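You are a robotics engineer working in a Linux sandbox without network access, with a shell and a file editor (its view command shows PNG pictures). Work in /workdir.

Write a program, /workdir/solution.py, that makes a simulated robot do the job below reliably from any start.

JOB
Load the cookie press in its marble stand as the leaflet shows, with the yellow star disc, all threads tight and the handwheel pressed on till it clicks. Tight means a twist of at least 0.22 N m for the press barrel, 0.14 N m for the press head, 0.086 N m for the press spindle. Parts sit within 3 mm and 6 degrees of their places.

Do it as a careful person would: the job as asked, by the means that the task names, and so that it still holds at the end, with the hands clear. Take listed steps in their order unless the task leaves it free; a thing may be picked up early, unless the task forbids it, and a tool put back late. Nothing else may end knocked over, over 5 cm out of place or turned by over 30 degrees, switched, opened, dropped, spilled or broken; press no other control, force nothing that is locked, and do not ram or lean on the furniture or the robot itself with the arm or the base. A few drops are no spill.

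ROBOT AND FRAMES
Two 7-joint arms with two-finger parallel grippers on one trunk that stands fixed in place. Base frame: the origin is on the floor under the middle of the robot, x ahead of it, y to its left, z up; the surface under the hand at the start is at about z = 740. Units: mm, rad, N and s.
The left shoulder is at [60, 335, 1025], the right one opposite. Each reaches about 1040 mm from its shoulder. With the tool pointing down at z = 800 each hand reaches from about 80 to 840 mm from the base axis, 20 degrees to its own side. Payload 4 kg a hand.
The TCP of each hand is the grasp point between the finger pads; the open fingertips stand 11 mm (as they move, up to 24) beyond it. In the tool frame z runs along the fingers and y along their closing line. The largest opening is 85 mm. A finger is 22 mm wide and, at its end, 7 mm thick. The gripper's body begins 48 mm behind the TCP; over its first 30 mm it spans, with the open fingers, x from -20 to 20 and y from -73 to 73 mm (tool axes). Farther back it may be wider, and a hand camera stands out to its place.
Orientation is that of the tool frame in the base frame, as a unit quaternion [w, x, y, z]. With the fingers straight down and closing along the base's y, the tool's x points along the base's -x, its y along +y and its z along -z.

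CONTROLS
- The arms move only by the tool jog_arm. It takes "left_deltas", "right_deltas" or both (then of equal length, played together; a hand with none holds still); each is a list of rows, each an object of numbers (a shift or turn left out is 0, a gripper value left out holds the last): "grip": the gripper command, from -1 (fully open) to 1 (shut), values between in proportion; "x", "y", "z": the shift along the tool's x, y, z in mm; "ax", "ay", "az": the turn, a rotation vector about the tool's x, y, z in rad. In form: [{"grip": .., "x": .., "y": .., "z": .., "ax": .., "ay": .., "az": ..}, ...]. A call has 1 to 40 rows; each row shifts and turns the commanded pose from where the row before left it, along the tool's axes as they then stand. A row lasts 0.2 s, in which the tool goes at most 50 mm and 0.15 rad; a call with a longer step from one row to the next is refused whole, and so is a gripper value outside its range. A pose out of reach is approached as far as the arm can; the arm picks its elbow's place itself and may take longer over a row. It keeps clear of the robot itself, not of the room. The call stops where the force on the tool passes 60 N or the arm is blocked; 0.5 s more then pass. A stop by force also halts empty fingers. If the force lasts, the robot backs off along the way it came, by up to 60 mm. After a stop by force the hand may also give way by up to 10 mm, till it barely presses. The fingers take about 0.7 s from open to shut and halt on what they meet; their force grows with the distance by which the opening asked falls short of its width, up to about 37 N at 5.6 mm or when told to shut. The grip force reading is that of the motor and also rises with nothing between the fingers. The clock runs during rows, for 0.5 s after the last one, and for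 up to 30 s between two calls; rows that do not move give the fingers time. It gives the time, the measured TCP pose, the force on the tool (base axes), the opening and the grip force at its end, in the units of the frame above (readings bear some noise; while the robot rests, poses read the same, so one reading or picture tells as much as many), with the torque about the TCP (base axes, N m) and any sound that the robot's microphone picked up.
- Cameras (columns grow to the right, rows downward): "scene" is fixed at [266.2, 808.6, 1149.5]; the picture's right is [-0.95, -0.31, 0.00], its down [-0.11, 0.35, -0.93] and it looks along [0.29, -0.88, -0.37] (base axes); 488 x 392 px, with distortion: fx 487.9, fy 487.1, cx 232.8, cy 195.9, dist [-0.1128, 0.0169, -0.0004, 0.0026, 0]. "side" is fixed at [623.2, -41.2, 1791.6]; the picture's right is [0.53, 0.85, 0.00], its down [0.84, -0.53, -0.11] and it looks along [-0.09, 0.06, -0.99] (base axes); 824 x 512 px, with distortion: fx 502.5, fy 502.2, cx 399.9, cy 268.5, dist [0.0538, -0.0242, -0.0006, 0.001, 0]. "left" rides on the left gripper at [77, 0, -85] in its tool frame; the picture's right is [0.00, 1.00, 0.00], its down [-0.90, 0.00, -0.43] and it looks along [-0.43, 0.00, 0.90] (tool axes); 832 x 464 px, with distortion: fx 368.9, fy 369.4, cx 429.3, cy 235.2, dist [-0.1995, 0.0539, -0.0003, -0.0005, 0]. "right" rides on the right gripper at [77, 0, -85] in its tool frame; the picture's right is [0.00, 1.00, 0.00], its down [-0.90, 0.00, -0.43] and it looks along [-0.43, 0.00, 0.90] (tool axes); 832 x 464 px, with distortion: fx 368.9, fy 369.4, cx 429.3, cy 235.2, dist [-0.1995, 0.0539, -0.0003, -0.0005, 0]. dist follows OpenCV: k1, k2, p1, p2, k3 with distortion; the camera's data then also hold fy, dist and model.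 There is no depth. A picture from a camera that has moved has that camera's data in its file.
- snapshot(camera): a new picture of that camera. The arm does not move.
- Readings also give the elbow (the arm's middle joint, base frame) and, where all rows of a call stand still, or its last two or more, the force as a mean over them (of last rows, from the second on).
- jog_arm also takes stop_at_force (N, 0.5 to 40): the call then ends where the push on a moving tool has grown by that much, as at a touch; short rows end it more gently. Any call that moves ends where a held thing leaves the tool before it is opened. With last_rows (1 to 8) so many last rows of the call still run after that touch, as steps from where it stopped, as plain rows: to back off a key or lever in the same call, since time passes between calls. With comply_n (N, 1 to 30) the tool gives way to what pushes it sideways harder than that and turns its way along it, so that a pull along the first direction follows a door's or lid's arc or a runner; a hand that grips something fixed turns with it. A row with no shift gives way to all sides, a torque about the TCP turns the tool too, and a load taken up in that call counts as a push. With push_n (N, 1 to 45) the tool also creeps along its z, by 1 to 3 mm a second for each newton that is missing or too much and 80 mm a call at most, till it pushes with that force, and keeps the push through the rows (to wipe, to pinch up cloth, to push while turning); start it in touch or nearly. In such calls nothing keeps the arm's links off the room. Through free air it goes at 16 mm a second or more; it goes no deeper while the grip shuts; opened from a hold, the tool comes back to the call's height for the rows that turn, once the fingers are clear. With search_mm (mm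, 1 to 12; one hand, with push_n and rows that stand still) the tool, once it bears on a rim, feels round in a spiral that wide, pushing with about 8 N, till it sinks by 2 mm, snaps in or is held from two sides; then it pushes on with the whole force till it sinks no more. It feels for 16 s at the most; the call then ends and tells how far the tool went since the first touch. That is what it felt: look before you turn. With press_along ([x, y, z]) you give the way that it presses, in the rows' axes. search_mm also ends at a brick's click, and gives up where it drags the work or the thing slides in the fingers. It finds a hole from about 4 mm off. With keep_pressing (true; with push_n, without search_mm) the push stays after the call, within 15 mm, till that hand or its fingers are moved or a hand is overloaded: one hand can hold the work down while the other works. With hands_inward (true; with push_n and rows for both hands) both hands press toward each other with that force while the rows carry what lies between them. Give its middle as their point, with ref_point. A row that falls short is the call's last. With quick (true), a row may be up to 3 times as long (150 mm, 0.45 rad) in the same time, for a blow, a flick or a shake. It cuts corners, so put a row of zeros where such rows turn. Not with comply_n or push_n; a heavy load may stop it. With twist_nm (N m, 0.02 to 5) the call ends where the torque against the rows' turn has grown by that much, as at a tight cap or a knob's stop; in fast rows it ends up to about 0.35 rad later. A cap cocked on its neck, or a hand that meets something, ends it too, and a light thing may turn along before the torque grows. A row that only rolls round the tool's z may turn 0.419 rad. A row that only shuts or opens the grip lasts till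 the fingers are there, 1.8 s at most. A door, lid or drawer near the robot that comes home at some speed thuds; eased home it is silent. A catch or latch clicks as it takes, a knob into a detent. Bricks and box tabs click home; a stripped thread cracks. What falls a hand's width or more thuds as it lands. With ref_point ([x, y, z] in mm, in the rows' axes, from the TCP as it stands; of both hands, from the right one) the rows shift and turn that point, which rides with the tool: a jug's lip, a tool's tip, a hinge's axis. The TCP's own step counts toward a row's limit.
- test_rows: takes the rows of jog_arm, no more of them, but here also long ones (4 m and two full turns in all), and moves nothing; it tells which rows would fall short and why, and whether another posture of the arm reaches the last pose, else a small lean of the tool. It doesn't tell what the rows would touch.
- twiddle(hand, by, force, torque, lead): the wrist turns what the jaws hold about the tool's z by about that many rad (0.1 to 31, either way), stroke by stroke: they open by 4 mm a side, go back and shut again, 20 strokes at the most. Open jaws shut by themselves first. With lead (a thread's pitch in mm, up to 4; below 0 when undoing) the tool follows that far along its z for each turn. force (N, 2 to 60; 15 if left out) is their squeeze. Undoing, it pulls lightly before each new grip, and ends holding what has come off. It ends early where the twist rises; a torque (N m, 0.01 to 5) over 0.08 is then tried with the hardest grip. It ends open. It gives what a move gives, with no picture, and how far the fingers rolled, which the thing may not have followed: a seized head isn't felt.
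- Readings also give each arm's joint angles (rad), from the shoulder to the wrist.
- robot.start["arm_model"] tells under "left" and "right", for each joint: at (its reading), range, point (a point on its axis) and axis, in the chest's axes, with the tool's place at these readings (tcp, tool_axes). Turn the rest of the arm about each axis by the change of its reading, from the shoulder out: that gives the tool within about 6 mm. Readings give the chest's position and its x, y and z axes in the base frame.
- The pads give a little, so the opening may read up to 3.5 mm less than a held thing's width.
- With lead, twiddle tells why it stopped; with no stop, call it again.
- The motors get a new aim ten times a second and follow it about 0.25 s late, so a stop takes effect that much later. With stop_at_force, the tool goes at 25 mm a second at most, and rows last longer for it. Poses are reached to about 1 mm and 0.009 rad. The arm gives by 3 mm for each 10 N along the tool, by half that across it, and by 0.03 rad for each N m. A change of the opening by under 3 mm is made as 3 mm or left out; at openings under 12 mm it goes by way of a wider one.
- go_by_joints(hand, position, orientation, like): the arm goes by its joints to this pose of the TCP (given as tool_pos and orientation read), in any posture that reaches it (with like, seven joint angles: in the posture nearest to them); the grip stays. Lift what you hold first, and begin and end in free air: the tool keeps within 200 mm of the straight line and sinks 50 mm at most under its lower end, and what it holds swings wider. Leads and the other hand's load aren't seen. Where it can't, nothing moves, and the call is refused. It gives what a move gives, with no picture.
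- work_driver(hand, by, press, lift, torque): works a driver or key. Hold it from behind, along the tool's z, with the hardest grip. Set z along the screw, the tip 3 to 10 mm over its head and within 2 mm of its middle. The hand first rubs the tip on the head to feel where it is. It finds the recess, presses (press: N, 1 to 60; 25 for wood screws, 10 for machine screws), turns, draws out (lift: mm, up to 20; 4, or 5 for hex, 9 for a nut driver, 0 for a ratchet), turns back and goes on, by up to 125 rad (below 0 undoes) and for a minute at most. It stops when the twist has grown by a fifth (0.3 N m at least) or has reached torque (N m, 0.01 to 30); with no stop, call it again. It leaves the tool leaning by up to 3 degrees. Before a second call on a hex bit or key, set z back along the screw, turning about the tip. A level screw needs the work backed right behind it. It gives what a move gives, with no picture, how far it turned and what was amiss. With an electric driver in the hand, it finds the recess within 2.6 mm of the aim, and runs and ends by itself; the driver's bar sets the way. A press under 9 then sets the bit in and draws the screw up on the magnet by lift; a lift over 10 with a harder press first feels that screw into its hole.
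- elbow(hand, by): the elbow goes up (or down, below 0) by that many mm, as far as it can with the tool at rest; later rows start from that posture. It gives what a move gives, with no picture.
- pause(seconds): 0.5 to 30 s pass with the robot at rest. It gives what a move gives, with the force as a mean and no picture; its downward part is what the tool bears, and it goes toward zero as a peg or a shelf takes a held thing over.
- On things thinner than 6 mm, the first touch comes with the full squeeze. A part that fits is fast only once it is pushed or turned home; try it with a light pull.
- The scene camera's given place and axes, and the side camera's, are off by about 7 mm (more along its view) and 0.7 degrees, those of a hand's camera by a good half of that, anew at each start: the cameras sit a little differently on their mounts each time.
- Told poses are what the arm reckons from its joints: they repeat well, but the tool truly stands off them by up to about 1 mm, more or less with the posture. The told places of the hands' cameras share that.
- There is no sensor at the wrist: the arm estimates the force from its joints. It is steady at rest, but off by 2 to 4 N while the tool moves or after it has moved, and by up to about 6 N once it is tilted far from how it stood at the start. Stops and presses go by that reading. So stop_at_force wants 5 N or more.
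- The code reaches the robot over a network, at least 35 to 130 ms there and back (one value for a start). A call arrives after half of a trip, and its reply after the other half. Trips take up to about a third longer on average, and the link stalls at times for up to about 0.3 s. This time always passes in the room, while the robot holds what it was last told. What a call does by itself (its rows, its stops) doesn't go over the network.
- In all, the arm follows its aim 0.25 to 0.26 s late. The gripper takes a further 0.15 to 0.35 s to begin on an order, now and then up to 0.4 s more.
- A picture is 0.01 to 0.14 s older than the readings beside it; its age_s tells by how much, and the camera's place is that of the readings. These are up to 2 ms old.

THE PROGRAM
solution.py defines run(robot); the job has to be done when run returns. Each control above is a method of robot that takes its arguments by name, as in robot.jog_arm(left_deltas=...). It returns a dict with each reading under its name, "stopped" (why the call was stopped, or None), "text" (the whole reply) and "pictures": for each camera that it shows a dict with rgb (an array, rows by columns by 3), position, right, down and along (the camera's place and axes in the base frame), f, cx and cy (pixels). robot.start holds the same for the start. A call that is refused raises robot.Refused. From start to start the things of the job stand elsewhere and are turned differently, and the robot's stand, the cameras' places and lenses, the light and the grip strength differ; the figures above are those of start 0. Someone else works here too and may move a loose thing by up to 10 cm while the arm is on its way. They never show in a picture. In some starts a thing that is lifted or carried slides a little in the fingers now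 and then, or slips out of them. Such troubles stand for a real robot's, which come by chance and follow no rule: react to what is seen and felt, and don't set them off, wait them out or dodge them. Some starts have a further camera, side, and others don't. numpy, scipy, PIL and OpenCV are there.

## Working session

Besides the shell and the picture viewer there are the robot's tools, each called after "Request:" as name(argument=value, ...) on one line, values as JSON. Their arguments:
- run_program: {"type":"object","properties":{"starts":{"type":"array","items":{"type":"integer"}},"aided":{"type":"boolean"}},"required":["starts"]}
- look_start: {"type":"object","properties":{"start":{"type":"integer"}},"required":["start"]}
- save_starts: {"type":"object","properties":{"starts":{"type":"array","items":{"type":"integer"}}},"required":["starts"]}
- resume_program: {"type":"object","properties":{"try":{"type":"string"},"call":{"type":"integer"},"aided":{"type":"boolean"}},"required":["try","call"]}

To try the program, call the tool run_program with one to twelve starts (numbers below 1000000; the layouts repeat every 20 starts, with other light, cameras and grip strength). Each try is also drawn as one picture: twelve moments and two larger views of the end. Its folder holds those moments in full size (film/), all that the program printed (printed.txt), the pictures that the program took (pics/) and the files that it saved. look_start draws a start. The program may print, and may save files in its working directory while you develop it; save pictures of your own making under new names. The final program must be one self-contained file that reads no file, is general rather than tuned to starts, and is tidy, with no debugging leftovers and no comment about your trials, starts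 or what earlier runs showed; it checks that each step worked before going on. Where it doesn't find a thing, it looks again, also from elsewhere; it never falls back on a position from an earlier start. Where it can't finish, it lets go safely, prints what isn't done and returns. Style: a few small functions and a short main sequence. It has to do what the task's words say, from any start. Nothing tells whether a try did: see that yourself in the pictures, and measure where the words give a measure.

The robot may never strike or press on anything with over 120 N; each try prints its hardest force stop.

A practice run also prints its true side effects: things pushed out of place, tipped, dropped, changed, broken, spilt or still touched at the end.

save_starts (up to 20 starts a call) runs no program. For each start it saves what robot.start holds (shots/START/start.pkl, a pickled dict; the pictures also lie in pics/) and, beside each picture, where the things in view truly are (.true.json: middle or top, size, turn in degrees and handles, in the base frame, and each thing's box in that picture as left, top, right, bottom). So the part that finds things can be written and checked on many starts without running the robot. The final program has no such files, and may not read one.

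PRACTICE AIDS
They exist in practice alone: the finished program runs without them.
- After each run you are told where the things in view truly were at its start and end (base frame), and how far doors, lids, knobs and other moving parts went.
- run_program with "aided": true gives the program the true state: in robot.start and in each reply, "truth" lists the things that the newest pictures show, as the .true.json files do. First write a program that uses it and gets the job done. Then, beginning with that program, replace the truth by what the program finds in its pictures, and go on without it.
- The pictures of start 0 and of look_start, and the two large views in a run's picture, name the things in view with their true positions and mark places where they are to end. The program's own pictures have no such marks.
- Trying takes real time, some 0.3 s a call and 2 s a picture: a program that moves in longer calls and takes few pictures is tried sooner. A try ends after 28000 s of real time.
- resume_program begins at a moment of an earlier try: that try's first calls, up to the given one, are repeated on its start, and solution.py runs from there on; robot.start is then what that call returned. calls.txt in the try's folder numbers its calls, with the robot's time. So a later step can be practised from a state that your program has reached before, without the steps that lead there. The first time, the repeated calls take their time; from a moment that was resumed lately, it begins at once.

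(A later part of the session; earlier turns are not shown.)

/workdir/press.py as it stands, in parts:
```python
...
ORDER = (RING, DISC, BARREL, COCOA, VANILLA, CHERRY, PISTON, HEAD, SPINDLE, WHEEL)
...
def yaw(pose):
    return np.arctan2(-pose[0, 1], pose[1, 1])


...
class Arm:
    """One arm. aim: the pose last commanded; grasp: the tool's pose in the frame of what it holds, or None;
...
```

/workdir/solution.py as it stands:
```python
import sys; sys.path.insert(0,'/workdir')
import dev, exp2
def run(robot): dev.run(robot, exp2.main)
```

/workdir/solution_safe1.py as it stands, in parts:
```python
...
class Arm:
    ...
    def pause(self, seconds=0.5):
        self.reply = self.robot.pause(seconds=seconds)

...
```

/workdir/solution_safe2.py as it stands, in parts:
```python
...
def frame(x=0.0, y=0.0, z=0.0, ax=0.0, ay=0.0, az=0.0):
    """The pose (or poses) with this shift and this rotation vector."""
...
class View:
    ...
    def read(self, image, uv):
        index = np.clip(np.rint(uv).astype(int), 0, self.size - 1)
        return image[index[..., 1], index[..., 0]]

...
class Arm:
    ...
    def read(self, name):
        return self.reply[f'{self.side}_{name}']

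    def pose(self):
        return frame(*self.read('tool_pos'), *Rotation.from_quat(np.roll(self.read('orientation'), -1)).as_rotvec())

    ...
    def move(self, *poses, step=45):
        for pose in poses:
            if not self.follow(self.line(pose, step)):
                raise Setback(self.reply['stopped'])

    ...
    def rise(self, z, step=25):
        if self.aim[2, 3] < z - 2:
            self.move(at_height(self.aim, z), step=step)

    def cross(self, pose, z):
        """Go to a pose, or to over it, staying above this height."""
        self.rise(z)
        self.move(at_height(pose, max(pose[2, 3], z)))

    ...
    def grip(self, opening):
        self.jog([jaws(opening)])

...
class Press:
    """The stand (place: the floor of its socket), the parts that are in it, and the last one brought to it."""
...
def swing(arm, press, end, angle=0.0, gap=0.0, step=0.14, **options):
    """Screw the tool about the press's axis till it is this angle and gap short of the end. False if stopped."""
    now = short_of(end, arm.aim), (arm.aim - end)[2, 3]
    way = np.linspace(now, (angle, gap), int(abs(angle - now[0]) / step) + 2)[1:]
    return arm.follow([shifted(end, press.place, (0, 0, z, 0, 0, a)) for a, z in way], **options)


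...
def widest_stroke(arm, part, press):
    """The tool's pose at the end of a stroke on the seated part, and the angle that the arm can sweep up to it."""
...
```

Request:
run_program(starts=[108,111,114], aided=true)

```text
start 108: the program ran to its end; ended at 1107 s after 750 calls; force stops 0; side effects: none; picture: runs/030_start108/film.png
truly, at the start (base frame, mm): marble stand middle [548.0, 44.0, 756.0], turned -82.0 degrees; nose ring middle [517.0, 235.0, 756.0], turned -76.0 degrees; star disc middle [453.0, -231.0, 758.0], turned -80.0 degrees; cocoa dough middle [577.0, -210.0, 757.0], turned -80.0 degrees; vanilla dough middle [590.0, -289.0, 757.0], turned -80.0 degrees; cherry dough middle [563.0, -131.0, 757.0], turned -80.0 degrees; press piston middle [590.0, 252.0, 762.0], turned -76.0 degrees; press barrel middle [663.0, 270.0, 801.0], turned -76.0 degrees; press head middle [553.0, 321.0, 757.0], turned -76.0 degrees; press spindle middle [631.0, 401.0, 791.0], turned -76.0 degrees; press handwheel middle [478.0, 374.0, 758.0], turned -76.0 degrees; flower disc middle [440.0, -152.0, 758.0], turned -80.0 degrees; dough tray middle [527.0, -219.0, 748.0], turned -80.0 degrees; diamond disc middle [467.0, -310.0, 758.0], turned -80.0 degrees; press tray middle [573.0, 320.0, 762.0], turned -76.0 degrees
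truly, at the end (base frame, mm): marble stand middle [548.0, 44.0, 756.0], turned -82.0 degrees; nose ring middle [548.0, 44.0, 774.0], turned -84.0 degrees; star disc middle [549.0, 43.0, 772.0], turned -60.0 degrees; cocoa dough middle [548.0, 44.0, 787.0], turned -40.0 degrees; vanilla dough middle [548.0, 45.0, 813.0], turned -65.0 degrees; cherry dough middle [548.0, 45.0, 839.0], turned -66.0 degrees; press piston middle [548.0, 44.0, 870.0], turned -92.0 degrees; press barrel middle [548.0, 44.0, 831.0], turned -87.0 degrees; press head middle [548.0, 44.0, 892.0], turned -77.0 degrees; press spindle middle [548.0, 44.0, 935.0], turned -129.0 degrees; press handwheel middle [548.0, 44.0, 986.0], turned -115.0 degrees; diamond disc middle [467.0, -310.0, 758.0], turned -80.0 degrees; press tray middle [573.0, 320.0, 762.0], turned -76.0 degrees; dough tray middle [527.0, -219.0, 748.0], turned -80.0 degrees; flower disc middle [440.0, -152.0, 758.0], turned -80.0 degrees
barrel tighten turned it 0.0 mate 0.0
  UNDO T0.11 stop tool4.1 part+0 mate+4 | T0.17 stop tool5.8 part+1 mate+4 | T0.22 stop tool0.7 part+1 mate+3 | T0.22 stop tool1.5 part+0 mate+4 | T0.28 stop tool1.5 part+1 mate+3 | T0.33 free tool25.1 part+20 mate+4
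  retightened to -4.0
  ON T0.38 stop tool-9.9 part+0 mate+0 | T0.49 stop tool-3.8 part-1 mate+0 | T0.61 stop tool-12.6 part-1 mate+0 | T0.76 free tool-29.4 part-2 mate+0 
head tighten turned it 0.0 mate 0.0
  UNDO T0.07 stop tool5.6 part+2 mate+4 | T0.11 stop tool0.5 part+2 mate+4 | T0.14 stop tool0.6 part+3 mate+4 | T0.14 stop tool1.3 part+4 mate+4 | T0.18 stop tool7.7 part+9 mate+5 | T0.21 stop tool0.7 part+11 mate+4 | T0.25 stop tool11.9 part+22 mate+5 | T0.28 free tool25.0 part+47 mate+5
  retightened to 0.0
  ON T0.30 stop tool-4.4 part+1 mate+0 | T0.39 stop tool-4.4 part+0 mate+0 | T0.48 stop tool-5.6 part+0 mate+0 | T0.60 stop tool-6.3 part+0 mate-1 
spindle tighten turned it -18.0 mate 1.0
  UNDO T0.04 stop tool0.7 part+0 mate+0 | T0.06 stop tool0.6 part+2 mate-1 | T0.09 stop tool13.1 part+11 mate+3 | T0.09 stop tool7.0 part+18 mate+3 | T0.11 stop tool6.7 part+26 mate+2 | T0.13 free tool25.1 part+51 mate+2
  retightened to 13.0
  ON T0.22 stop tool-1.5 part+0 mate+0 | T0.29 stop tool-4.7 part-1 mate+0 | T0.35 free tool-29.3 part-20 mate-1 | T0.44 stop tool-2.5 part-22 mate-1

start 111: the program ran to its end; ended at 1083 s after 733 calls; force stops 0; side effects: none; picture: runs/030_start111/film.png
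truly, at the start (base frame, mm): marble stand middle [631.0, 59.0, 756.0], turned -94.0 degrees; nose ring middle [610.0, 226.0, 756.0], turned -81.0 degrees; star disc middle [570.0, -255.0, 758.0], turned -79.0 degrees; cocoa dough middle [692.0, -231.0, 757.0], turned -79.0 degrees; vanilla dough middle [707.0, -310.0, 757.0], turned -79.0 degrees; cherry dough middle [677.0, -153.0, 757.0], turned -79.0 degrees; press piston middle [684.0, 238.0, 762.0], turned -81.0 degrees; press barrel middle [758.0, 249.0, 801.0], turned -81.0 degrees; press head middle [653.0, 309.0, 757.0], turned -81.0 degrees; press spindle middle [738.0, 382.0, 791.0], turned -81.0 degrees; press handwheel middle [583.0, 369.0, 758.0], turned -81.0 degrees; flower disc middle [555.0, -176.0, 758.0], turned -79.0 degrees; press tray middle [674.0, 307.0, 762.0], turned -81.0 degrees; diamond disc middle [584.0, -333.0, 758.0], turned -79.0 degrees; dough tray middle [643.0, -241.0, 748.0], turned -79.0 degrees
truly, at the end (base frame, mm): marble stand middle [631.0, 59.0, 756.0], turned -94.0 degrees; nose ring middle [631.0, 59.0, 774.0], turned -96.0 degrees; star disc middle [631.0, 58.0, 772.0], turned -55.0 degrees; cocoa dough middle [630.0, 60.0, 787.0], turned -65.0 degrees; vanilla dough middle [631.0, 59.0, 813.0], turned -52.0 degrees; cherry dough middle [631.0, 58.0, 839.0], turned -56.0 degrees; press piston middle [631.0, 58.0, 870.0], turned -98.0 degrees; press barrel middle [631.0, 59.0, 831.0], turned -89.0 degrees; press head middle [631.0, 59.0, 892.0], turned -85.0 degrees; press spindle middle [631.0, 59.0, 935.0], turned -127.0 degrees; press handwheel middle [631.0, 59.0, 986.0], turned -113.0 degrees; diamond disc middle [584.0, -333.0, 758.0], turned -79.0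 degrees; flower disc middle [555.0, -176.0, 758.0], turned -79.0 degrees; press tray middle [674.0, 307.0, 762.0], turned -81.0 degrees; dough tray middle [643.0, -241.0, 748.0], turned -79.0 degrees
barrel tighten turned it 0.0 mate 0.0
  UNDO T0.11 stop tool2.1 part-1 mate+3 | T0.17 stop tool2.1 part+0 mate+4 | T0.22 stop tool0.5 part+1 mate+4 | T0.22 stop tool1.1 part+2 mate+4 | T0.28 free tool24.6 part+26 mate+5
  retightened to -1.0
  ON T0.38 stop tool-0.2 part+0 mate+0 | T0.49 stop tool-0.3 part+1 mate+0 | T0.61 stop tool-14.9 part+0 mate+0 | T0.76 stop tool-2.4 part+0 mate+0 
head tighten turned it 1.0 mate -1.0
  UNDO T0.07 stop tool1.7 part+0 mate+2 | T0.11 stop tool3.1 part+0 mate+5 | T0.14 stop tool0.9 part+1 mate+5 | T0.14 stop tool0.9 part+2 mate+5 | T0.18 stop tool0.5 part+2 mate+5 | T0.21 stop tool0.8 part+3 mate+5 | T0.25 stop tool5.2 part+9 mate+4 | T0.28 free tool25.2 part+32 mate+6
  retightened to -1.0
  ON T0.30 stop tool-0.1 part+0 mate+0 | T0.39 stop tool-0.1 part+0 mate+0 | T0.48 stop tool-0.2 part+1 mate-1 | T0.60 stop tool-0.2 part+1 mate-1 
spindle tighten turned it -7.0 mate 1.0
  UNDO T0.04 stop tool0.7 part+1 mate+0 | T0.06 stop tool2.9 part+3 mate+1 | T0.09 free tool24.9 part+27 mate+2
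  retightened to -5.0
  ON T0.22 stop tool-0.8 part-1 mate+0 | T0.29 stop tool-1.8 part-3 mate+0 | T0.35 stop tool-1.2 part-4 mate+0 | T0.44 stop tool-4.4 part-8 mate+0

start 114: the program ran to its end; ended at 1070 s after 708 calls; force stops 0; side effects: none; picture: runs/030_start114/film.png
truly, at the start (base frame, mm): marble stand middle [614.0, -16.0, 756.0], turned 164.0 degrees; nose ring middle [583.0, 225.0, 756.0], turned -103.0 degrees; star disc middle [553.0, -275.0, 758.0], turned -91.0 degrees; cocoa dough middle [678.0, -277.0, 757.0], turned -91.0 degrees; vanilla dough middle [676.0, -357.0, 757.0], turned -91.0 degrees; cherry dough middle [680.0, -197.0, 757.0], turned -91.0 degrees; press piston middle [656.0, 208.0, 762.0], turned -103.0 degrees; press barrel middle [730.0, 192.0, 801.0], turned -103.0 degrees; press head middle [653.0, 286.0, 757.0], turned -103.0 degrees; press spindle middle [759.0, 324.0, 791.0], turned -103.0 degrees; press handwheel middle [610.0, 368.0, 758.0], turned -103.0 degrees; flower disc middle [555.0, -195.0, 758.0], turned -91.0 degrees; press tray middle [672.0, 277.0, 762.0], turned -103.0 degrees; diamond disc middle [551.0, -355.0, 758.0], turned -91.0 degrees; dough tray middle [628.0, -276.0, 748.0], turned -91.0 degrees
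truly, at the end (base frame, mm): marble stand middle [614.0, -16.0, 756.0], turned 164.0 degrees; nose ring middle [614.0, -16.0, 774.0], turned -139.0 degrees; star disc middle [613.0, -16.0, 772.0], turned -71.0 degrees; cocoa dough middle [615.0, -15.0, 787.0], turned -52.0 degrees; vanilla dough middle [613.0, -17.0, 813.0], turned -64.0 degrees; cherry dough middle [614.0, -16.0, 839.0], turned -77.0 degrees; press piston middle [614.0, -16.0, 870.0], turned -128.0 degrees; press barrel middle [614.0, -16.0, 831.0], turned -114.0 degrees; press head middle [614.0, -16.0, 892.0], turned -108.0 degrees; press spindle middle [614.0, -16.0, 935.0], turned -158.0 degrees; press handwheel middle [614.0, -16.0, 986.0], turned -138.0 degrees; diamond disc middle [551.0, -355.0, 758.0], turned -91.0 degrees; dough tray middle [628.0, -276.0, 748.0], turned -91.0 degrees; flower disc middle [555.0, -195.0, 758.0], turned -91.0 degrees; press tray middle [672.0, 277.0, 762.0], turned -103.0 degrees
barrel tighten turned it -2.0 mate 2.0
  UNDO T0.11 stop tool3.5 part+1 mate+3 | T0.17 stop tool0.4 part+1 mate+2 | T0.22 stop tool0.6 part+1 mate+2 | T0.22 stop tool4.1 part+1 mate+3 | T0.28 stop tool0.6 part+1 mate+2 | T0.33 stop tool1.9 part+1 mate+2 | T0.39 free tool25.1 part+22 mate+3
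  retightened to -1.0
  ON T0.38 stop tool-0.1 part-1 mate+2 | T0.49 stop tool-11.5 part-2 mate+0 | T0.61 stop tool-12.2 part-3 mate+0 | T0.76 stop tool-12.8 part-3 mate+0 
head tighten turned it 0.0 mate 0.0
  UNDO T0.07 stop tool1.2 part+0 mate+1 | T0.11 stop tool1.1 part+1 mate+2 | T0.14 stop tool1.1 part+1 mate+3 | T0.14 stop tool1.4 part+1 mate+4 | T0.18 free tool25.0 part+24 mate+5
  retightened to 1.0
  ON T0.30 stop tool-1.8 part+0 mate+0 | T0.39 stop tool-1.7 part+0 mate+0 | T0.48 stop tool-2.1 part+0 mate+0 | T0.60 stop tool-2.7 part-1 mate+0 
spindle tighten turned it -10.0 mate 1.0
  UNDO T0.04 stop tool1.8 part+0 mate+1 | T0.06 stop tool1.2 part+2 mate+1 | T0.09 free tool25.0 part+26 mate+2
  retightened to 9.0
  ON T0.22 stop tool-1.0 part-2 mate+1 | T0.29 stop tool-3.8 part-5 mate+0 | T0.35 stop tool-9.3 part-14 mate+0 | T0.44 free tool-29.3 part-29 mate-2
```

```bash
cd /workdir && cp solution_safe2.py solution.py; for s in 108 111 114 109 110; do echo == $s; grep -n -E "spindle|stroke" runs/026_start$s/notes.txt | tail -9 | cut -c1-170; done; sed -n 375,412p runs/026_start108/calls.txt | cut -c1-150
```

```text
== 108
194: 543.8 [374] held spindle [0.01 -0.01 -0.00 | -0.00 -0.00 0.00] [0.56, 0.56, 0.56] 0.56
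198: 547.7 [376] set on spindle 6 [0.26 -0.33 0.00 | -0.02 -0.34 0.04] [0.1, 0.6, 0.4] True
199: 550.2 [378] stroke 270.00 -1.00
205: 626.6 [401] proof spindle True True -3.90 0.18 0.36 23.20 31.50 [-0.4, -1.0, 0.8]
207: 633.0 [406] proof spindle True True -6.53 0.20 0.21 23.20 31.50 [-0.7, -0.8, -0.3]
209: 639.8 [411] proof spindle True True -8.71 0.12 0.21 23.20 31.40 [-0.1, -1.9, 0.4]
210: 644.3 [416] inspect spindle [-0.41 -0.02 0.00 | 0.37 0.20 0.00] True 0.60
222: 669.1 [436] measure press spindle [-0.06 -0.43 0.04 | 0.11 0.00 -0.00] 0.52
225: 671.7 [439] measure press spindle [-0.10 -0.23 0.14 | 0.13 0.05 -0.00] 0.75
== 111
190: 516.6 [356] held spindle [-0.10 0.04 -0.00 | 0.00 -0.00 0.00] [0.43, 0.46, 0.47] 0.43
194: 520.6 [358] set on spindle 6 [0.29 -0.01 0.59 | -0.17 0.28 -0.07] [-0.3, 2.7, -0.6] True
195: 523.5 [360] stroke 270.00 -1.00
201: 601.7 [383] proof spindle True True -1.61 -0.14 -0.10 23.50 44.40 [-0.6, 2.1, 0.4]
203: 606.8 [388] proof spindle True True -1.15 0.01 -0.08 24.00 45.10 [-1.5, 2.5, 0.5]
205: 611.9 [393] proof spindle True True -1.04 -0.08 -0.03 24.00 44.60 [0.4, 3.7, -0.4]
206: 616.9 [398] inspect spindle [-0.84 0.25 -1.81 | 0.21 0.83 -0.00] True 0.62
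218: 643.1 [418] measure press spindle [-0.13 0.20 -0.06 | -0.03 0.03 0.00] 0.62
221: 645.8 [421] measure press spindle [-0.07 0.03 -0.04 | -0.04 0.04 0.00] 0.71
== 114
204: 571.3 [388] held spindle [-0.01 0.02 0.00 | 0.00 0.00 0.00] [0.42, 0.44, 0.44] 0.42
208: 575.2 [390] set on spindle 6 [0.40 -0.06 -0.11 | -0.04 0.16 0.16] [-0.3, -1.0, 2.2] True
209: 578.0 [392] stroke 270.00 -1.00
215: 655.6 [415] proof spindle True True -1.37 -0.01 0.10 23.60 45.80 [-1.3, -0.8, 0.8]
217: 660.9 [420] proof spindle True True -1.26 0.05 -0.02 23.20 45.70 [-0.9, -1.5, 0.9]
219: 666.1 [425] proof spindle True True -0.92 0.05 0.02 23.20 45.30 [-0.8, 0.1, 0.6]
220: 671.2 [430] inspect spindle [-0.57 0.17 0.22 | 0.13 0.22 0.00] True 0.49
232: 697.5 [450] measure press spindle [-0.15 -0.04 0.03 | 0.03 0.04 0.00] 0.52
235: 700.2 [453] measure press spindle [-0.30 0.05 0.04 | 0.03 0.01 -0.00] 0.49
== 109
191: 535.8 [367] held spindle [-0.02 0.01 -0.00 | 0.00 -0.00 0.00] [0.49, 0.5, 0.51] 0.49
195: 539.7 [369] set on spindle 6 [-0.48 0.49 0.20 | -0.02 0.01 0.13] [0.5, 1.5, 1.8] True
196: 542.2 [371] stroke 80.00 -0.97
212: 663.0 [434] proof spindle True True -25.73 -0.12 -0.11 23.00 46.90 [1.6, 1.8, 0.8]
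214: 669.2 [439] proof spindle True True -2.20 -0.05 -0.05 23.00 46.70 [0.9, 0.7, -0.2]
216: 674.2 [444] proof spindle True True -0.23 -0.14 -0.11 23.00 47.20 [1.7, 2.4, -1.7]
217: 679.2 [449] inspect spindle [-0.04 -0.15 -0.88 | 0.11 0.02 0.00] False 0.48
229: 705.5 [469] measure press spindle [-0.17 0.03 -0.20 | -0.03 0.03 0.00] 0.54
232: 708.2 [472] measure press spindle [0.24 0.10 -0.09 | -0.07 0.05 0.00] 0.59
== 110
185: 503.3 [354] held spindle [0.02 0.00 -0.00 | 0.00 -0.00 0.00] [0.57, 0.57, 0.58] 0.57
189: 507.4 [356] set on spindle 6 [0.08 -0.30 0.30 | -0.22 0.24 0.27] [-0.2, -0.5, -0.2] True
190: 509.9 [358] stroke 270.00 -1.00
196: 588.4 [381] proof spindle True True -7.91 -0.10 -0.08 23.20 43.90 [-0.6, -0.3, 0.0]
198: 594.8 [386] proof spindle True True -4.81 -0.21 -0.20 23.20 44.10 [0.2, -0.6, 0.1]
200: 600.8 [391] proof spindle True True -4.01 -0.03 0.05 23.20 43.70 [0.2, 0.0, 0.4]
201: 605.5 [396] inspect spindle [-0.29 0.07 -0.12 | 0.17 0.28 0.00] False 0.54
213: 632.8 [416] measure press spindle [0.01 0.03 -0.01 | -0.06 0.10 0.00] 0.58
216: 635.4 [419] measure press spindle [0.33 -0.27 0.09 | 0.03 0.09 -0.00] 0.65
375 545.1 s jog_arm
376 547.7 s jog_arm
377 549.1 s jog_arm
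378 550.2 s jog_arm
379 551.0 s jog_arm
380 551.7 s jog_arm
381 552.4 s jog_arm
382 559.9 s jog_arm
383 561.3 s jog_arm
384 568.6 s jog_arm
385 569.7 s jog_arm
386 577.1 s jog_arm
387 578.4 s jog_arm
388 585.8 s jog_arm
389 586.9 s jog_arm
390 594.2 s jog_arm
391 595.6 s jog_arm
392 602.9 s jog_arm
393 603.9 s jog_arm
394 611.2 s jog_arm
395 612.6 s jog_arm
396 619.9 s jog_arm
397 621.0 s jog_arm
398 622.6 s jog_arm
399 623.3 s jog_arm
400 624.5 s jog_arm
401 626.6 s jog_arm
402 627.7 s jog_arm
403 628.7 s jog_arm
404 629.4 s jog_arm
405 630.6 s jog_arm
406 633.0 s jog_arm
407 634.2 s jog_arm
408 635.1 s jog_arm
409 635.9 s jog_arm
410 637.0 s jog_arm
411 639.8 s jog_arm
412 641.0 s jog_arm
```

```bash
cd /workdir && cat > exp3.py <<'E'
"""Experiment: torque against angle of the spindle (resumed after its run-down)."""
import numpy as np, press as P, builtins
from numpy import radians as rad
pr=builtins.print
def wrap(x): return (x+180)%360-180
def main(robot):
    arm,press,part=P.Arm(robot,'left'),P.Press(),P.SPINDLE
    def truth():
        r=robot.snapshot(camera='scene'); t={x['name']:x for x in r['truth']}
        if not all(n in t for n in ('press spindle','press head')):
            r=robot.snapshot(camera='left'); t.update({x['name']:x for x in r['truth']})
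        return t
    def rel():
        t=truth(); return t['press spindle']['yaw']-t['press head']['yaw']
    t=truth(); press.place=P.frame(*t['marble stand']['centre'][:2],P.SLAB); press.parts+=list(P.ORDER[:8])
    end,sweep=P.widest_stroke(arm,part,press); d=(arm.pose()-end)[:3,3]; d[2]=0
    press.place[:3,3]+=d; end[:3,3]+=d; r0=rel()
    out=[]
    for T in (0.03,0.05,0.07,0.1):
        P.swing(arm,press,end,rad(35)); P.swing(arm,press,end,rad(30)); b=arm.pose()
        ok=P.swing(arm,press,end,step=0.02,twist_nm=T); out.append('%.2f %s %.0f'%(T,'free' if ok else 'stop',np.degrees(P.yaw(arm.pose())-P.yaw(b))))
    pr('air:',' | '.join(out))
    def undo(by):
        P.swing(arm,press,end,0); arm.grip(0); P.swing(arm,press,end,rad(by),gap=by/90); arm.grip(33)
    def curve(hold):
        P.swing(arm,press,end,rad(125)); P.swing(arm,press,end,rad(120))
        if hold: arm.grip(0)
        out=[]
        for a in range(114,-1,-6):
            P.swing(arm,press,end,rad(a),step=0.02); m=arm.read('moment')[2]
            out.append('%.2f'%m+('@%.0f'%wrap(rel()-r0) if hold else ''))
        m=arm.read('moment')[2]; arm.grip(33); pr('held' if hold else 'open',' '.join(out),'-> let go %.2f'%arm.read('moment')[2],arm.heard)
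    undo(70); curve(False); curve(True)
    undo(70+int(-wrap(rel()-r0))); out=['from %.0f'%wrap(rel()-r0)]
    for T in (0.06,0.086,0.11,0.14,0.18,0.22,0.29,0.35):
        n=0; seq=[]
        for _ in range(6):
            P.swing(arm,press,end,rad(35)); P.swing(arm,press,end,rad(30)); arm.grip(0)
            ok=P.swing(arm,press,end,step=0.02,twist_nm=T); arm.grip(33); seq.append('%.0f%s'%(wrap(rel()-r0),'' if ok else 's'))
            n+=not ok
            if n==2: break
        out.append('T%.2f '%T+','.join(seq))
    pr('stairs:',' | '.join(out),arm.heard)
E
cat > solution.py <<'E'
import sys; sys.path.insert(0,'/workdir')
import dev, exp3
def run(robot): dev.run(robot, exp3.main)
E
```

```text
(no output)
```

Request:
resume_program(try="026_start108", call=397, aided=true)

```text
start 108: the program ran to its end; ended at 854 s after 199 calls; force stops 0; side effects: none; picture: runs/031_start108/film.png
truly, at the start (base frame, mm): marble stand middle [548.0, 44.0, 756.0], turned -82.0 degrees; nose ring middle [517.0, 235.0, 756.0], turned -76.0 degrees; star disc middle [453.0, -231.0, 758.0], turned -80.0 degrees; cocoa dough middle [577.0, -210.0, 757.0], turned -80.0 degrees; vanilla dough middle [590.0, -289.0, 757.0], turned -80.0 degrees; cherry dough middle [563.0, -131.0, 757.0], turned -80.0 degrees; press piston middle [590.0, 252.0, 762.0], turned -76.0 degrees; press barrel middle [663.0, 270.0, 801.0], turned -76.0 degrees; press head middle [553.0, 321.0, 757.0], turned -76.0 degrees; press spindle middle [631.0, 401.0, 791.0], turned -76.0 degrees; press handwheel middle [478.0, 374.0, 758.0], turned -76.0 degrees; flower disc middle [440.0, -152.0, 758.0], turned -80.0 degrees; dough tray middle [527.0, -219.0, 748.0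], turned -80.0 degrees; diamond disc middle [467.0, -310.0, 758.0], turned -80.0 degrees; press tray middle [573.0, 320.0, 762.0], turned -76.0 degrees
truly, at the end (base frame, mm): marble stand middle [548.0, 44.0, 756.0], turned -82.0 degrees; nose ring middle [548.0, 44.0, 774.0], turned -84.0 degrees; star disc middle [549.0, 44.0, 772.0], turned -59.0 degrees; cocoa dough middle [548.0, 44.0, 787.0], turned -42.0 degrees; vanilla dough middle [548.0, 43.0, 813.0], turned -60.0 degrees; cherry dough middle [549.0, 43.0, 839.0], turned -66.0 degrees; press piston middle [549.0, 44.0, 870.0], turned -100.0 degrees; press barrel middle [548.0, 44.0, 831.0], turned -86.0 degrees; press head middle [548.0, 44.0, 892.0], turned -102.0 degrees; press spindle middle [548.0, 44.0, 935.0], turned -132.0 degrees; press handwheel middle [478.0, 374.0, 758.0], turned -76.0 degrees; diamond disc middle [467.0, -310.0, 758.0], turned -80.0 degrees; flower disc middle [440.0, -152.0, 758.0], turned -80.0 degrees; leaflet middle [868.0, -1.0, 873.0], turned -89.0 degrees; dough tray middle [527.0, -219.0, 748.0], turned -80.0 degrees; press tray middle [573.0, 320.0, 762.0], turned -76.0 degrees
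air: 0.03 stop -1 | 0.05 stop -1 | 0.07 stop -1 | 0.10 stop -6
open 0.18 0.23 0.13 0.11 0.08 0.15 0.18 0.11 0.15 0.07 0.21 0.12 0.23 0.09 0.06 0.28 0.07 0.07 0.17 0.29 -> let go 0.29 
held 0.31@64 0.14@58 0.23@52 0.40@46 0.07@40 0.30@34 0.19@28 0.22@22 0.32@16 0.28@10 0.22@4 0.36@-2 0.29@-8 0.43@-14 0.46@-20 0.48@-24 0.54@-26 0.22@-26 0.25@-26 0.41@-26 -> let go 0.37 
stairs: from 67 | T0.06 63s,63s | T0.09 61s,37s | T0.11 36s,9,8s | T0.14 7s,-1s | T0.18 -2s,-2s | T0.22 -6s,-17s | T0.29 -21s,-27,-27s | T0.35 -27s,-29s
```

Request:
resume_program(try="026_start114", call=411, aided=true)

```text
start 114: the program ran to its end; ended at 875 s after 193 calls; force stops 0; side effects: none; picture: runs/032_start114/film.png
truly, at the start (base frame, mm): marble stand middle [614.0, -16.0, 756.0], turned 164.0 degrees; nose ring middle [583.0, 225.0, 756.0], turned -103.0 degrees; star disc middle [553.0, -275.0, 758.0], turned -91.0 degrees; cocoa dough middle [678.0, -277.0, 757.0], turned -91.0 degrees; vanilla dough middle [676.0, -357.0, 757.0], turned -91.0 degrees; cherry dough middle [680.0, -197.0, 757.0], turned -91.0 degrees; press piston middle [656.0, 208.0, 762.0], turned -103.0 degrees; press barrel middle [730.0, 192.0, 801.0], turned -103.0 degrees; press head middle [653.0, 286.0, 757.0], turned -103.0 degrees; press spindle middle [759.0, 324.0, 791.0], turned -103.0 degrees; press handwheel middle [610.0, 368.0, 758.0], turned -103.0 degrees; flower disc middle [555.0, -195.0, 758.0], turned -91.0 degrees; press tray middle [672.0, 277.0, 762.0], turned -103.0 degrees; diamond disc middle [551.0, -355.0, 758.0], turned -91.0 degrees; dough tray middle [628.0, -276.0, 748.0], turned -91.0 degrees
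truly, at the end (base frame, mm): marble stand middle [614.0, -16.0, 756.0], turned 164.0 degrees; nose ring middle [614.0, -16.0, 774.0], turned -138.0 degrees; star disc middle [613.0, -15.0, 772.0], turned -71.0 degrees; cocoa dough middle [614.0, -16.0, 787.0], turned -59.0 degrees; vanilla dough middle [613.0, -14.0, 813.0], turned -67.0 degrees; cherry dough middle [614.0, -14.0, 839.0], turned -94.0 degrees; press piston middle [613.0, -15.0, 870.0], turned -129.0 degrees; press barrel middle [614.0, -16.0, 831.0], turned -113.0 degrees; press head middle [614.0, -16.0, 892.0], turned -113.0 degrees; press spindle middle [614.0, -16.0, 935.0], turned -155.0 degrees; press handwheel middle [610.0, 368.0, 758.0], turned -103.0 degrees; flower disc middle [555.0, -195.0, 758.0], turned -91.0 degrees; diamond disc middle [551.0, -355.0, 758.0], turned -91.0 degrees; dough tray middle [628.0, -276.0, 748.0], turned -91.0 degrees; press tray middle [672.0, 277.0, 762.0], turned -103.0 degrees; leaflet middle [962.0, 102.0, 873.0], turned -93.0 degrees
air: 0.03 stop -0 | 0.05 stop -1 | 0.07 stop -1 | 0.10 stop -1
open 0.01 0.06 0.17 -0.01 -0.03 0.02 0.07 0.06 0.02 0.09 -0.11 -0.01 0.09 0.02 0.06 0.06 0.04 0.18 0.10 0.11 -> let go 0.11 
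held 0.13@63 0.10@58 0.12@51 0.20@46 0.11@39 0.15@34 0.10@28 0.07@22 0.15@16 0.13@12 0.25@6 0.18@0 0.20@-6 0.30@-12 0.34@-17 0.20@-16 0.33@-16 0.55@-18 0.35@-22 0.48@-26 -> let go 0.14 
stairs: from 65 | T0.06 64s,34,32s | T0.09 9s,8s | T0.11 -1s,-1s | T0.14 -2s,-10s | T0.18 -10s,-12s | T0.22 -12s,-13s | T0.29 -13s,-13s | T0.35 -21s,-22s
```

```bash
cd /workdir && cat > exp4.py <<'E'
"""Experiment: how much twist do the threads bear? (resumed at the end of a job; turns the handwheel)"""
import numpy as np, press as P, builtins
from numpy import radians as rad
pr=builtins.print
def wrap(x): return (x+180)%360-180
N=('press handwheel','press spindle','press head','press barrel','nose ring','marble stand')
def main(robot):
    arm,press,part=P.Arm(robot,'left'),P.Press(),P.WHEEL
    def truth():
        r=robot.snapshot(camera='scene'); t={x['name']:x for x in r['truth']}
        return t
    def yaws():
        t=truth(); return np.array([t[n]['yaw'] if n in t else np.nan for n in N])
    t=truth(); press.place=P.frame(*t['marble stand']['centre'][:2],P.SLAB); press.parts+=list(P.ORDER[:9])
    press.place[:2,3]+=(0.8,0.4)
    end,sweep=P.widest_stroke(arm,part,press); y0=yaws()
    arm.grip(60); arm.cross(P.frame(z=40)@end,P.HIGH); arm.move(P.frame(z=40)@end); arm.move(P.frame(z=3)@end,step=5)
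    P.swing(arm,press,end,rad(125),3); P.swing(arm,press,end,rad(120),3); m=[]
    for _ in range(3): P.swing(arm,press,end,rad(120-_),3); m.append(arm.read('moment')[2])
    arm.grip(0); pr('base %.2f'%np.mean(m),arm.read('opening'),arm.read('finger_force'))
    for a in range(110,-1,-8):
        P.swing(arm,press,end,rad(a),3,step=0.02); pr(a,'%.2f'%arm.read('moment')[2],wrap(yaws()-y0).astype(int),arm.heard[:60].strip()); arm.heard=''
    arm.grip(60); arm.rise(P.HIGH)
E
cat > solution.py <<'E'
import sys; sys.path.insert(0,'/workdir')
import dev, exp4
def run(robot): dev.run(robot, exp4.main)
E
tail -n1 runs/026_start114/calls.txt runs/026_start111/calls.txt; grep -h "proof barrel" runs/02[4678]_*/notes.txt | awk '{print $(NF-3)}' | sort -n | sed -n '1,5p;$p'
```

```text
==> runs/026_start114/calls.txt <==
475 750.8 s jog_arm

==> runs/026_start111/calls.txt <==
443 693.7 s jog_arm
29.00
30.20
30.50
30.60
31.00
55.10
```

Request:
resume_program(try="026_start114", call=475, aided=true)

```text
start 114: the program ran to its end; ended at 801 s after 43 calls; force stops 0; side effects: none; picture: runs/033_start114/film.png
truly, at the start (base frame, mm): marble stand middle [614.0, -16.0, 756.0], turned 164.0 degrees; nose ring middle [583.0, 225.0, 756.0], turned -103.0 degrees; star disc middle [553.0, -275.0, 758.0], turned -91.0 degrees; cocoa dough middle [678.0, -277.0, 757.0], turned -91.0 degrees; vanilla dough middle [676.0, -357.0, 757.0], turned -91.0 degrees; cherry dough middle [680.0, -197.0, 757.0], turned -91.0 degrees; press piston middle [656.0, 208.0, 762.0], turned -103.0 degrees; press barrel middle [730.0, 192.0, 801.0], turned -103.0 degrees; press head middle [653.0, 286.0, 757.0], turned -103.0 degrees; press spindle middle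 [759.0, 324.0, 791.0], turned -103.0 degrees; press handwheel middle [610.0, 368.0, 758.0], turned -103.0 degrees; flower disc middle [555.0, -195.0, 758.0], turned -91.0 degrees; press tray middle [672.0, 277.0, 762.0], turned -103.0 degrees; diamond disc middle [551.0, -355.0, 758.0], turned -91.0 degrees; dough tray middle [628.0, -276.0, 748.0], turned -91.0 degrees
truly, at the end (base frame, mm): marble stand middle [614.0, -16.0, 756.0], turned 164.0 degrees; nose ring middle [614.0, -16.0, 774.0], turned -138.0 degrees; press barrel middle [614.0, -16.0, 831.0], turned -110.0 degrees; press head middle [614.0, -16.0, 892.0], turned -110.0 degrees; press spindle middle [614.0, -16.0, 935.0], turned -137.0 degrees; press handwheel middle [614.0, -16.0, 986.0], turned 110.0 degrees; diamond disc middle [551.0, -355.0, 758.0], turned -91.0 degrees; dough tray middle [628.0, -276.0, 748.0], turned -91.0 degrees; flower disc middle [555.0, -195.0, 758.0], turned -91.0 degrees; leaflet middle [962.0, 102.0, 873.0], turned -93.0 degrees
base 0.15 45.2 45.4
110 0.21 [-8  0  0  0 -1  0] 
102 0.14 [-16  -1   0   0  -1   0] 
94 0.17 [-24  -2   0   0  -1   0] 
86 0.11 [-32  -2   0   0  -1   0] 
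78 0.21 [-40  -3   0   0  -1   0] 
70 0.13 [-48  -3   0   0  -1   0] 
62 0.20 [-56  -4   0   0  -1   0] 
54 0.19 [-64  -4   0   0  -1   0] 
46 0.19 [-72  -5   0   0  -1   0] 
38 0.03 [-80  -5   0   0  -1   0] 
30 0.17 [-88  -5   0   0  -1   0] 
22 0.11 [-96  -5   0   0  -1   0] 
14 0.12 [-104   -5    0    0   -1    0] 
6 0.10 [-112   -6    0    0   -1    0]
```

Request:
resume_program(try="026_start111", call=443, aided=true)

```text
start 111: the program ran to its end; ended at 743 s after 43 calls; force stops 0; side effects: none; picture: runs/034_start111/film.png
truly, at the start (base frame, mm): marble stand middle [631.0, 59.0, 756.0], turned -94.0 degrees; nose ring middle [610.0, 226.0, 756.0], turned -81.0 degrees; star disc middle [570.0, -255.0, 758.0], turned -79.0 degrees; cocoa dough middle [692.0, -231.0, 757.0], turned -79.0 degrees; vanilla dough middle [707.0, -310.0, 757.0], turned -79.0 degrees; cherry dough middle [677.0, -153.0, 757.0], turned -79.0 degrees; press piston middle [684.0, 238.0, 762.0], turned -81.0 degrees; press barrel middle [758.0, 249.0, 801.0], turned -81.0 degrees; press head middle [653.0, 309.0, 757.0], turned -81.0 degrees; press spindle middle [738.0, 382.0, 791.0], turned -81.0 degrees; press handwheel middle [583.0, 369.0, 758.0], turned -81.0 degrees; flower disc middle [555.0, -176.0, 758.0], turned -79.0 degrees; press tray middle [674.0, 307.0, 762.0], turned -81.0 degrees; diamond disc middle [584.0, -333.0, 758.0], turned -79.0 degrees; dough tray middle [643.0, -241.0, 748.0], turned -79.0 degrees
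truly, at the end (base frame, mm): marble stand middle [631.0, 59.0, 756.0], turned -94.0 degrees; nose ring middle [631.0, 59.0, 774.0], turned -96.0 degrees; star disc middle [631.0, 58.0, 772.0], turned -53.0 degrees; cocoa dough middle [630.0, 60.0, 787.0], turned -66.0 degrees; vanilla dough middle [631.0, 59.0, 813.0], turned -49.0 degrees; cherry dough middle [631.0, 58.0, 839.0], turned -58.0 degrees; press piston middle [630.0, 59.0, 870.0], turned -94.0 degrees; press barrel middle [631.0, 59.0, 831.0], turned -88.0 degrees; press head middle [631.0, 59.0, 892.0], turned -87.0 degrees; press spindle middle [631.0, 59.0, 935.0], turned -115.0 degrees; press handwheel middle [631.0, 59.0, 986.0], turned 132.0 degrees; diamond disc middle [584.0, -333.0, 758.0], turned -79.0 degrees; flower disc middle [555.0, -176.0, 758.0], turned -79.0 degrees; dough tray middle [643.0, -241.0, 748.0], turned -79.0 degrees; leaflet middle [962.0, 104.0, 873.0], turned -91.0 degrees; press tray middle [674.0, 307.0, 762.0], turned -81.0 degrees
base -0.05 46.0 44.5
110 0.06 [-8 -1 -1  0  0  0] 
102 0.00 [-16  -1  -1   0   0   0] 
94 -0.03 [-24  -2  -1   0   0   0] 
86 0.09 [-32  -3  -1   0   0   0] 
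78 0.05 [-40  -3  -1   0   0   0] 
70 -0.02 [-48  -4  -1   0   0   0] 
62 -0.09 [-56  -4  -1   0   0   0] 
54 0.01 [-64  -4  -1   0   0   0] 
46 0.03 [-72  -4  -1   0   0   0] 
38 0.06 [-80  -5  -1   0   0   0] 
30 0.01 [-88  -5  -1   0   0   0] 
22 -0.08 [-96  -6  -1   0   0   0] 
14 0.09 [-103   -6   -1    0    0    0] 
6 -0.04 [-112   -7   -1    0    0    0]
```

```bash
cd /workdir && cp solution_safe2.py solution.py; for d in runs/02[4678]_*; do echo $d $(grep "gripped barrel" $d/notes.txt | head -1 | awk '{print $6}') ; done
```

```text
runs/024_start1 41.30
runs/024_start14 39.20
runs/024_start15 46.50
runs/024_start19 31.30
runs/026_start108 30.90
runs/026_start109 46.20
runs/026_start110 43.20
runs/026_start111 44.30
runs/026_start112 43.00
runs/026_start113 46.00
runs/026_start114 45.30
runs/026_start115 55.50
runs/026_start116 41.10
runs/026_start117 43.50
runs/026_start118 40.10
runs/026_start119 44.40
runs/027_start120 32.50
runs/027_start127 42.50
runs/028_start140 32.50
runs/028_start141 43.70
```

```bash
cd /workdir && cat > exp5.py <<'E'
"""Experiment: torque against true angle of each thread, up to finger slip; angle 0 is where the normal tightening ended."""
import numpy as np, press as P, builtins
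from numpy import radians as rad
pr=builtins.print
NAME={'barrel':('press barrel','nose ring'),'head':('press head','press barrel'),'spindle':('press spindle','press head')}
def wrap(x): return (x+180)%360-180
def main(robot):
    tighten0=P.tighten; zero={}
    def rel(name):
        a,b=NAME[name]; t={}
        for cam in ('scene','left'):
            t.update({x['name']:x for x in robot.snapshot(camera=cam)['truth']})
            if a in t and b in t: return t[a]['yaw']-t[b]['yaw']
        return np.nan
    def tighten(arm,part,press,end):
        tighten0(arm,part,press,end); r0=zero[part.name]=rel(part.name); op=part.width+9; arm.heard=''
        P.swing(arm,press,end,0); arm.grip(0); f=arm.read('finger_force'); P.swing(arm,press,end,rad(28),gap=0.2); arm.grip(op)
        def curve(hold):
            P.swing(arm,press,end,rad(75)); P.swing(arm,press,end,rad(70))
            if hold: arm.grip(0)
            out=[]
            for a in range(67,-1,-3 if hold else -5):
                P.swing(arm,press,end,rad(a),step=0.02); out.append((arm.read('moment')[2],wrap(rel(part.name)-r0) if hold else 0))
            arm.grip(op); return np.array(out)
        base=curve(False)[:,0]; c=curve(True)
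        pr(part.name,'grip',f,'sd %.2f'%base.std(),' '.join('%.0f@%.0f'%(100*(m-base.mean()),a) for m,a in c),arm.heard[:80])
        for _ in range(2):
            P.swing(arm,press,end,rad(30)); arm.grip(0); P.swing(arm,press,end,step=0.05); arm.grip(op)
        a=wrap(rel(part.name)-r0); robot.pause(seconds=20); pr('   two more slips',a,'20 s later',wrap(rel(part.name)-r0),arm.heard[:80])
    P.tighten=tighten
    P.run(robot)
    pr('end',{k:wrap(rel(k)-v) for k,v in zero.items()})
E
cat > solution.py <<'E'
import sys; sys.path.insert(0,'/workdir')
import dev, exp5
def run(robot): dev.run(robot, exp5.main)
E
```

```text
(no output)
```

Request:
run_program(starts=[108,115,111], aided=true)

```text
start 108: the program ran to its end; ended at 1012 s after 699 calls; force stops 0; side effects: none; picture: runs/035_start108/film.png
truly, at the start (base frame, mm): marble stand middle [548.0, 44.0, 756.0], turned -82.0 degrees; nose ring middle [517.0, 235.0, 756.0], turned -76.0 degrees; star disc middle [453.0, -231.0, 758.0], turned -80.0 degrees; cocoa dough middle [577.0, -210.0, 757.0], turned -80.0 degrees; vanilla dough middle [590.0, -289.0, 757.0], turned -80.0 degrees; cherry dough middle [563.0, -131.0, 757.0], turned -80.0 degrees; press piston middle [590.0, 252.0, 762.0], turned -76.0 degrees; press barrel middle [663.0, 270.0, 801.0], turned -76.0 degrees; press head middle [553.0, 321.0, 757.0], turned -76.0 degrees; press spindle middle [631.0, 401.0, 791.0], turned -76.0 degrees; press handwheel middle [478.0, 374.0, 758.0], turned -76.0 degrees; flower disc middle [440.0, -152.0, 758.0], turned -80.0 degrees; dough tray middle [527.0, -219.0, 748.0], turned -80.0 degrees; diamond disc middle [467.0, -310.0, 758.0], turned -80.0 degrees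; press tray middle [573.0, 320.0, 762.0], turned -76.0 degrees
truly, at the end (base frame, mm): marble stand middle [548.0, 44.0, 756.0], turned -83.0 degrees; nose ring middle [548.0, 44.0, 774.0], turned -85.0 degrees; star disc middle [549.0, 44.0, 772.0], turned -60.0 degrees; cocoa dough middle [549.0, 43.0, 787.0], turned -42.0 degrees; vanilla dough middle [549.0, 43.0, 813.0], turned -64.0 degrees; cherry dough middle [549.0, 43.0, 839.0], turned -70.0 degrees; press piston middle [548.0, 44.0, 870.0], turned -98.0 degrees; press barrel middle [548.0, 44.0, 831.0], turned -92.0 degrees; press head middle [548.0, 44.0, 892.0], turned -88.0 degrees; press spindle middle [548.0, 44.0, 935.0], turned -130.0 degrees; press handwheel middle [548.0, 44.0, 986.0], turned -118.0 degrees; diamond disc middle [467.0, -310.0, 758.0], turned -80.0 degrees; press tray middle [573.0, 320.0, 762.0], turned -76.0 degrees; dough tray middle [527.0, -219.0, 748.0], turned -80.0 degrees; flower disc middle [440.0, -152.0, 758.0], turned -80.0 degrees
barrel grip 31.2 sd 0.08 3@23 12@22 12@19 14@16 10@13 -13@10 -13@7 -17@0 18@0 62@0 38@-1 55@-1 36@-1 40@-1 19@-1 12@-1 41@-1 56@-1 60@-1 40@-1 28@-2 28@-2 9@-2 
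   two more slips -2.0 20 s later -2.0 
head grip 31.6 sd 0.07 -2@24 4@23 9@20 24@17 20@14 12@11 18@8 25@5 22@2 46@0 74@-1 75@0 64@0 45@0 32@0 18@0 5@0 -5@0 66@-1 91@0 94@0 71@0 50@0 
   two more slips -1.0 20 s later -1.0 
spindle grip 31.7 sd 0.08 -4@23 3@20 6@17 -5@16 5@13 1@11 2@8 13@5 18@1 2@-2 23@-4 10@-7 26@-10 21@-12 30@-14 37@-14 10@-14 13@-14 2@-14 18@-14 -1@-14 19@-14 26@-15 
   two more slips -18.0 20 s later -18.0 
end {'barrel': -8.0, 'head': 0.0, 'spindle': -19.0}

start 115: the program ran to its end; ended at 1035 s after 700 calls; force stops 0; side effects: none; picture: runs/035_start115/film.png
truly, at the start (base frame, mm): marble stand middle [665.0, 102.0, 756.0], turned -83.0 degrees; nose ring middle [574.0, 286.0, 756.0], turned -80.0 degrees; star disc middle [554.0, -144.0, 758.0], turned -95.0 degrees; cocoa dough middle [679.0, -154.0, 757.0], turned -95.0 degrees; vanilla dough middle [672.0, -234.0, 757.0], turned -95.0 degrees; cherry dough middle [685.0, -75.0, 757.0], turned -95.0 degrees; press piston middle [648.0, 300.0, 762.0], turned -80.0 degrees; press barrel middle [722.0, 313.0, 801.0], turned -80.0 degrees; press head middle [615.0, 370.0, 757.0], turned -80.0 degrees; press spindle middle [698.0, 446.0, 791.0], turned -80.0 degrees; press handwheel middle [543.0, 428.0, 758.0], turned -80.0 degrees; flower disc middle [561.0, -65.0, 758.0], turned -95.0 degrees; diamond disc middle [548.0, -224.0, 758.0], turned -95.0 degrees; press tray middle [636.0, 369.0, 762.0], turned -80.0 degrees; dough tray middle [629.0, -150.0, 748.0], turned -95.0 degrees
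truly, at the end (base frame, mm): marble stand middle [666.0, 102.0, 756.0], turned -160.0 degrees; nose ring middle [666.0, 102.0, 774.0], turned -162.0 degrees; star disc middle [666.0, 101.0, 772.0], turned -167.0 degrees; cocoa dough middle [666.0, 102.0, 787.0], turned -151.0 degrees; vanilla dough middle [666.0, 103.0, 813.0], turned -141.0 degrees; cherry dough middle [665.0, 101.0, 839.0], turned -136.0 degrees; press piston middle [665.0, 102.0, 870.0], turned -164.0 degrees; press barrel middle [666.0, 102.0, 831.0], turned -169.0 degrees; press head middle [666.0, 102.0, 892.0], turned -150.0 degrees; press spindle middle [666.0, 102.0, 935.0], turned -143.0 degrees; press handwheel middle [666.0, 102.0, 986.0], turned -113.0 degrees; diamond disc middle [548.0, -224.0, 758.0], turned -95.0 degrees; press tray middle [636.0, 369.0, 762.0], turned -80.0 degrees; dough tray middle [629.0, -150.0, 748.0], turned -95.0 degrees; flower disc middle [561.0, -65.0, 758.0], turned -95.0 degrees
barrel grip 54.2 sd 0.06 -0@23 -3@20 1@17 6@14 13@11 1@8 4@6 7@4 40@2 31@2 73@0 60@-1 87@-2 85@-3 92@-3 77@-4 87@-4 93@-4 86@-4 87@-4 76@-4 60@-4 25@-4 
   two more slips -5.0 20 s later -5.0 
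head grip 54.8 sd 0.09 -5@23 6@23 22@19 15@17 12@14 5@11 22@8 30@5 23@2 31@-1 74@-1 82@-1 86@-1 77@-1 86@-1 95@0 110@0 105@-1 110@-1 105@-1 116@-1 104@-1 100@-1 
   two more slips -1.0 20 s later -1.0 
spindle grip 56.2 sd 0.10 -1@24 29@22 23@20 32@16 21@13 20@11 21@8 21@5 32@4 23@4 12@4 0@4 36@4 33@3 41@0 50@-2 47@-4 53@-7 52@-9 52@-11 52@-13 69@-16 63@-17 
   two more slips -17.0 20 s later -17.0 
end {'barrel': -12.0, 'head': -1.0, 'spindle': -16.0}

start 111: the program ran to its end; ended at 1055 s after 702 calls; force stops 0; side effects: none; picture: runs/035_start111/film.png
truly, at the start (base frame, mm): marble stand middle [631.0, 59.0, 756.0], turned -94.0 degrees; nose ring middle [610.0, 226.0, 756.0], turned -81.0 degrees; star disc middle [570.0, -255.0, 758.0], turned -79.0 degrees; cocoa dough middle [692.0, -231.0, 757.0], turned -79.0 degrees; vanilla dough middle [707.0, -310.0, 757.0], turned -79.0 degrees; cherry dough middle [677.0, -153.0, 757.0], turned -79.0 degrees; press piston middle [684.0, 238.0, 762.0], turned -81.0 degrees; press barrel middle [758.0, 249.0, 801.0], turned -81.0 degrees; press head middle [653.0, 309.0, 757.0], turned -81.0 degrees; press spindle middle [738.0, 382.0, 791.0], turned -81.0 degrees; press handwheel middle [583.0, 369.0, 758.0], turned -81.0 degrees; flower disc middle [555.0, -176.0, 758.0], turned -79.0 degrees; press tray middle [674.0, 307.0, 762.0], turned -81.0 degrees; diamond disc middle [584.0, -333.0, 758.0], turned -79.0 degrees; dough tray middle [643.0, -241.0, 748.0], turned -79.0 degrees
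truly, at the end (base frame, mm): marble stand middle [628.0, 58.0, 756.0], turned -172.0 degrees; nose ring middle [628.0, 58.0, 774.0], turned -174.0 degrees; star disc middle [629.0, 58.0, 772.0], turned -136.0 degrees; cocoa dough middle [628.0, 58.0, 787.0], turned -131.0 degrees; vanilla dough middle [629.0, 58.0, 813.0], turned -116.0 degrees; cherry dough middle [628.0, 57.0, 839.0], turned -116.0 degrees; press piston middle [628.0, 58.0, 870.0], turned -161.0 degrees; press barrel middle [628.0, 58.0, 831.0], turned -173.0 degrees; press head middle [628.0, 58.0, 892.0], turned -150.0 degrees; press spindle middle [628.0, 58.0, 935.0], turned -142.0 degrees; press handwheel middle [628.0, 58.0, 986.0], turned -111.0 degrees; diamond disc middle [584.0, -333.0, 758.0], turned -79.0 degrees; flower disc middle [555.0, -176.0, 758.0], turned -79.0 degrees; press tray middle [674.0, 307.0, 762.0], turned -81.0 degrees; dough tray middle [643.0, -241.0, 748.0], turned -79.0 degrees
barrel grip 44.4 sd 0.05 -6@25 1@23 2@20 -7@17 8@14 9@11 3@8 3@5 38@2 45@1 64@0 89@-1 102@-2 90@-3 92@-4 89@-4 81@-3 70@-4 59@-4 50@-4 25@-4 53@-4 87@-4 
   two more slips -4.0 20 s later -4.0 
head grip 44.2 sd 0.07 -4@24 15@22 6@19 8@16 18@13 18@10 26@7 37@4 21@1 85@0 77@0 75@0 66@0 84@-1 94@0 103@0 103@0 97@-1 95@0 77@0 87@0 101@0 98@0 
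   two more slips 0.0 20 s later 0.0 
spindle grip 44.8 sd 0.04 4@24 11@22 7@19 23@16 12@13 -2@10 -6@7 8@5 24@2 19@0 26@-2 24@-5 28@-8 34@-10 47@-13 47@-15 51@-18 46@-20 44@-22 55@-24 46@-24 40@-25 33@-25 
   two more slips -25.0 20 s later -25.0 
end {'barrel': -12.0, 'head': 0.0, 'spindle': -25.0}
```

```bash
cd /workdir && cp solution_safe2.py solution.py
```

```text
(no output)
```

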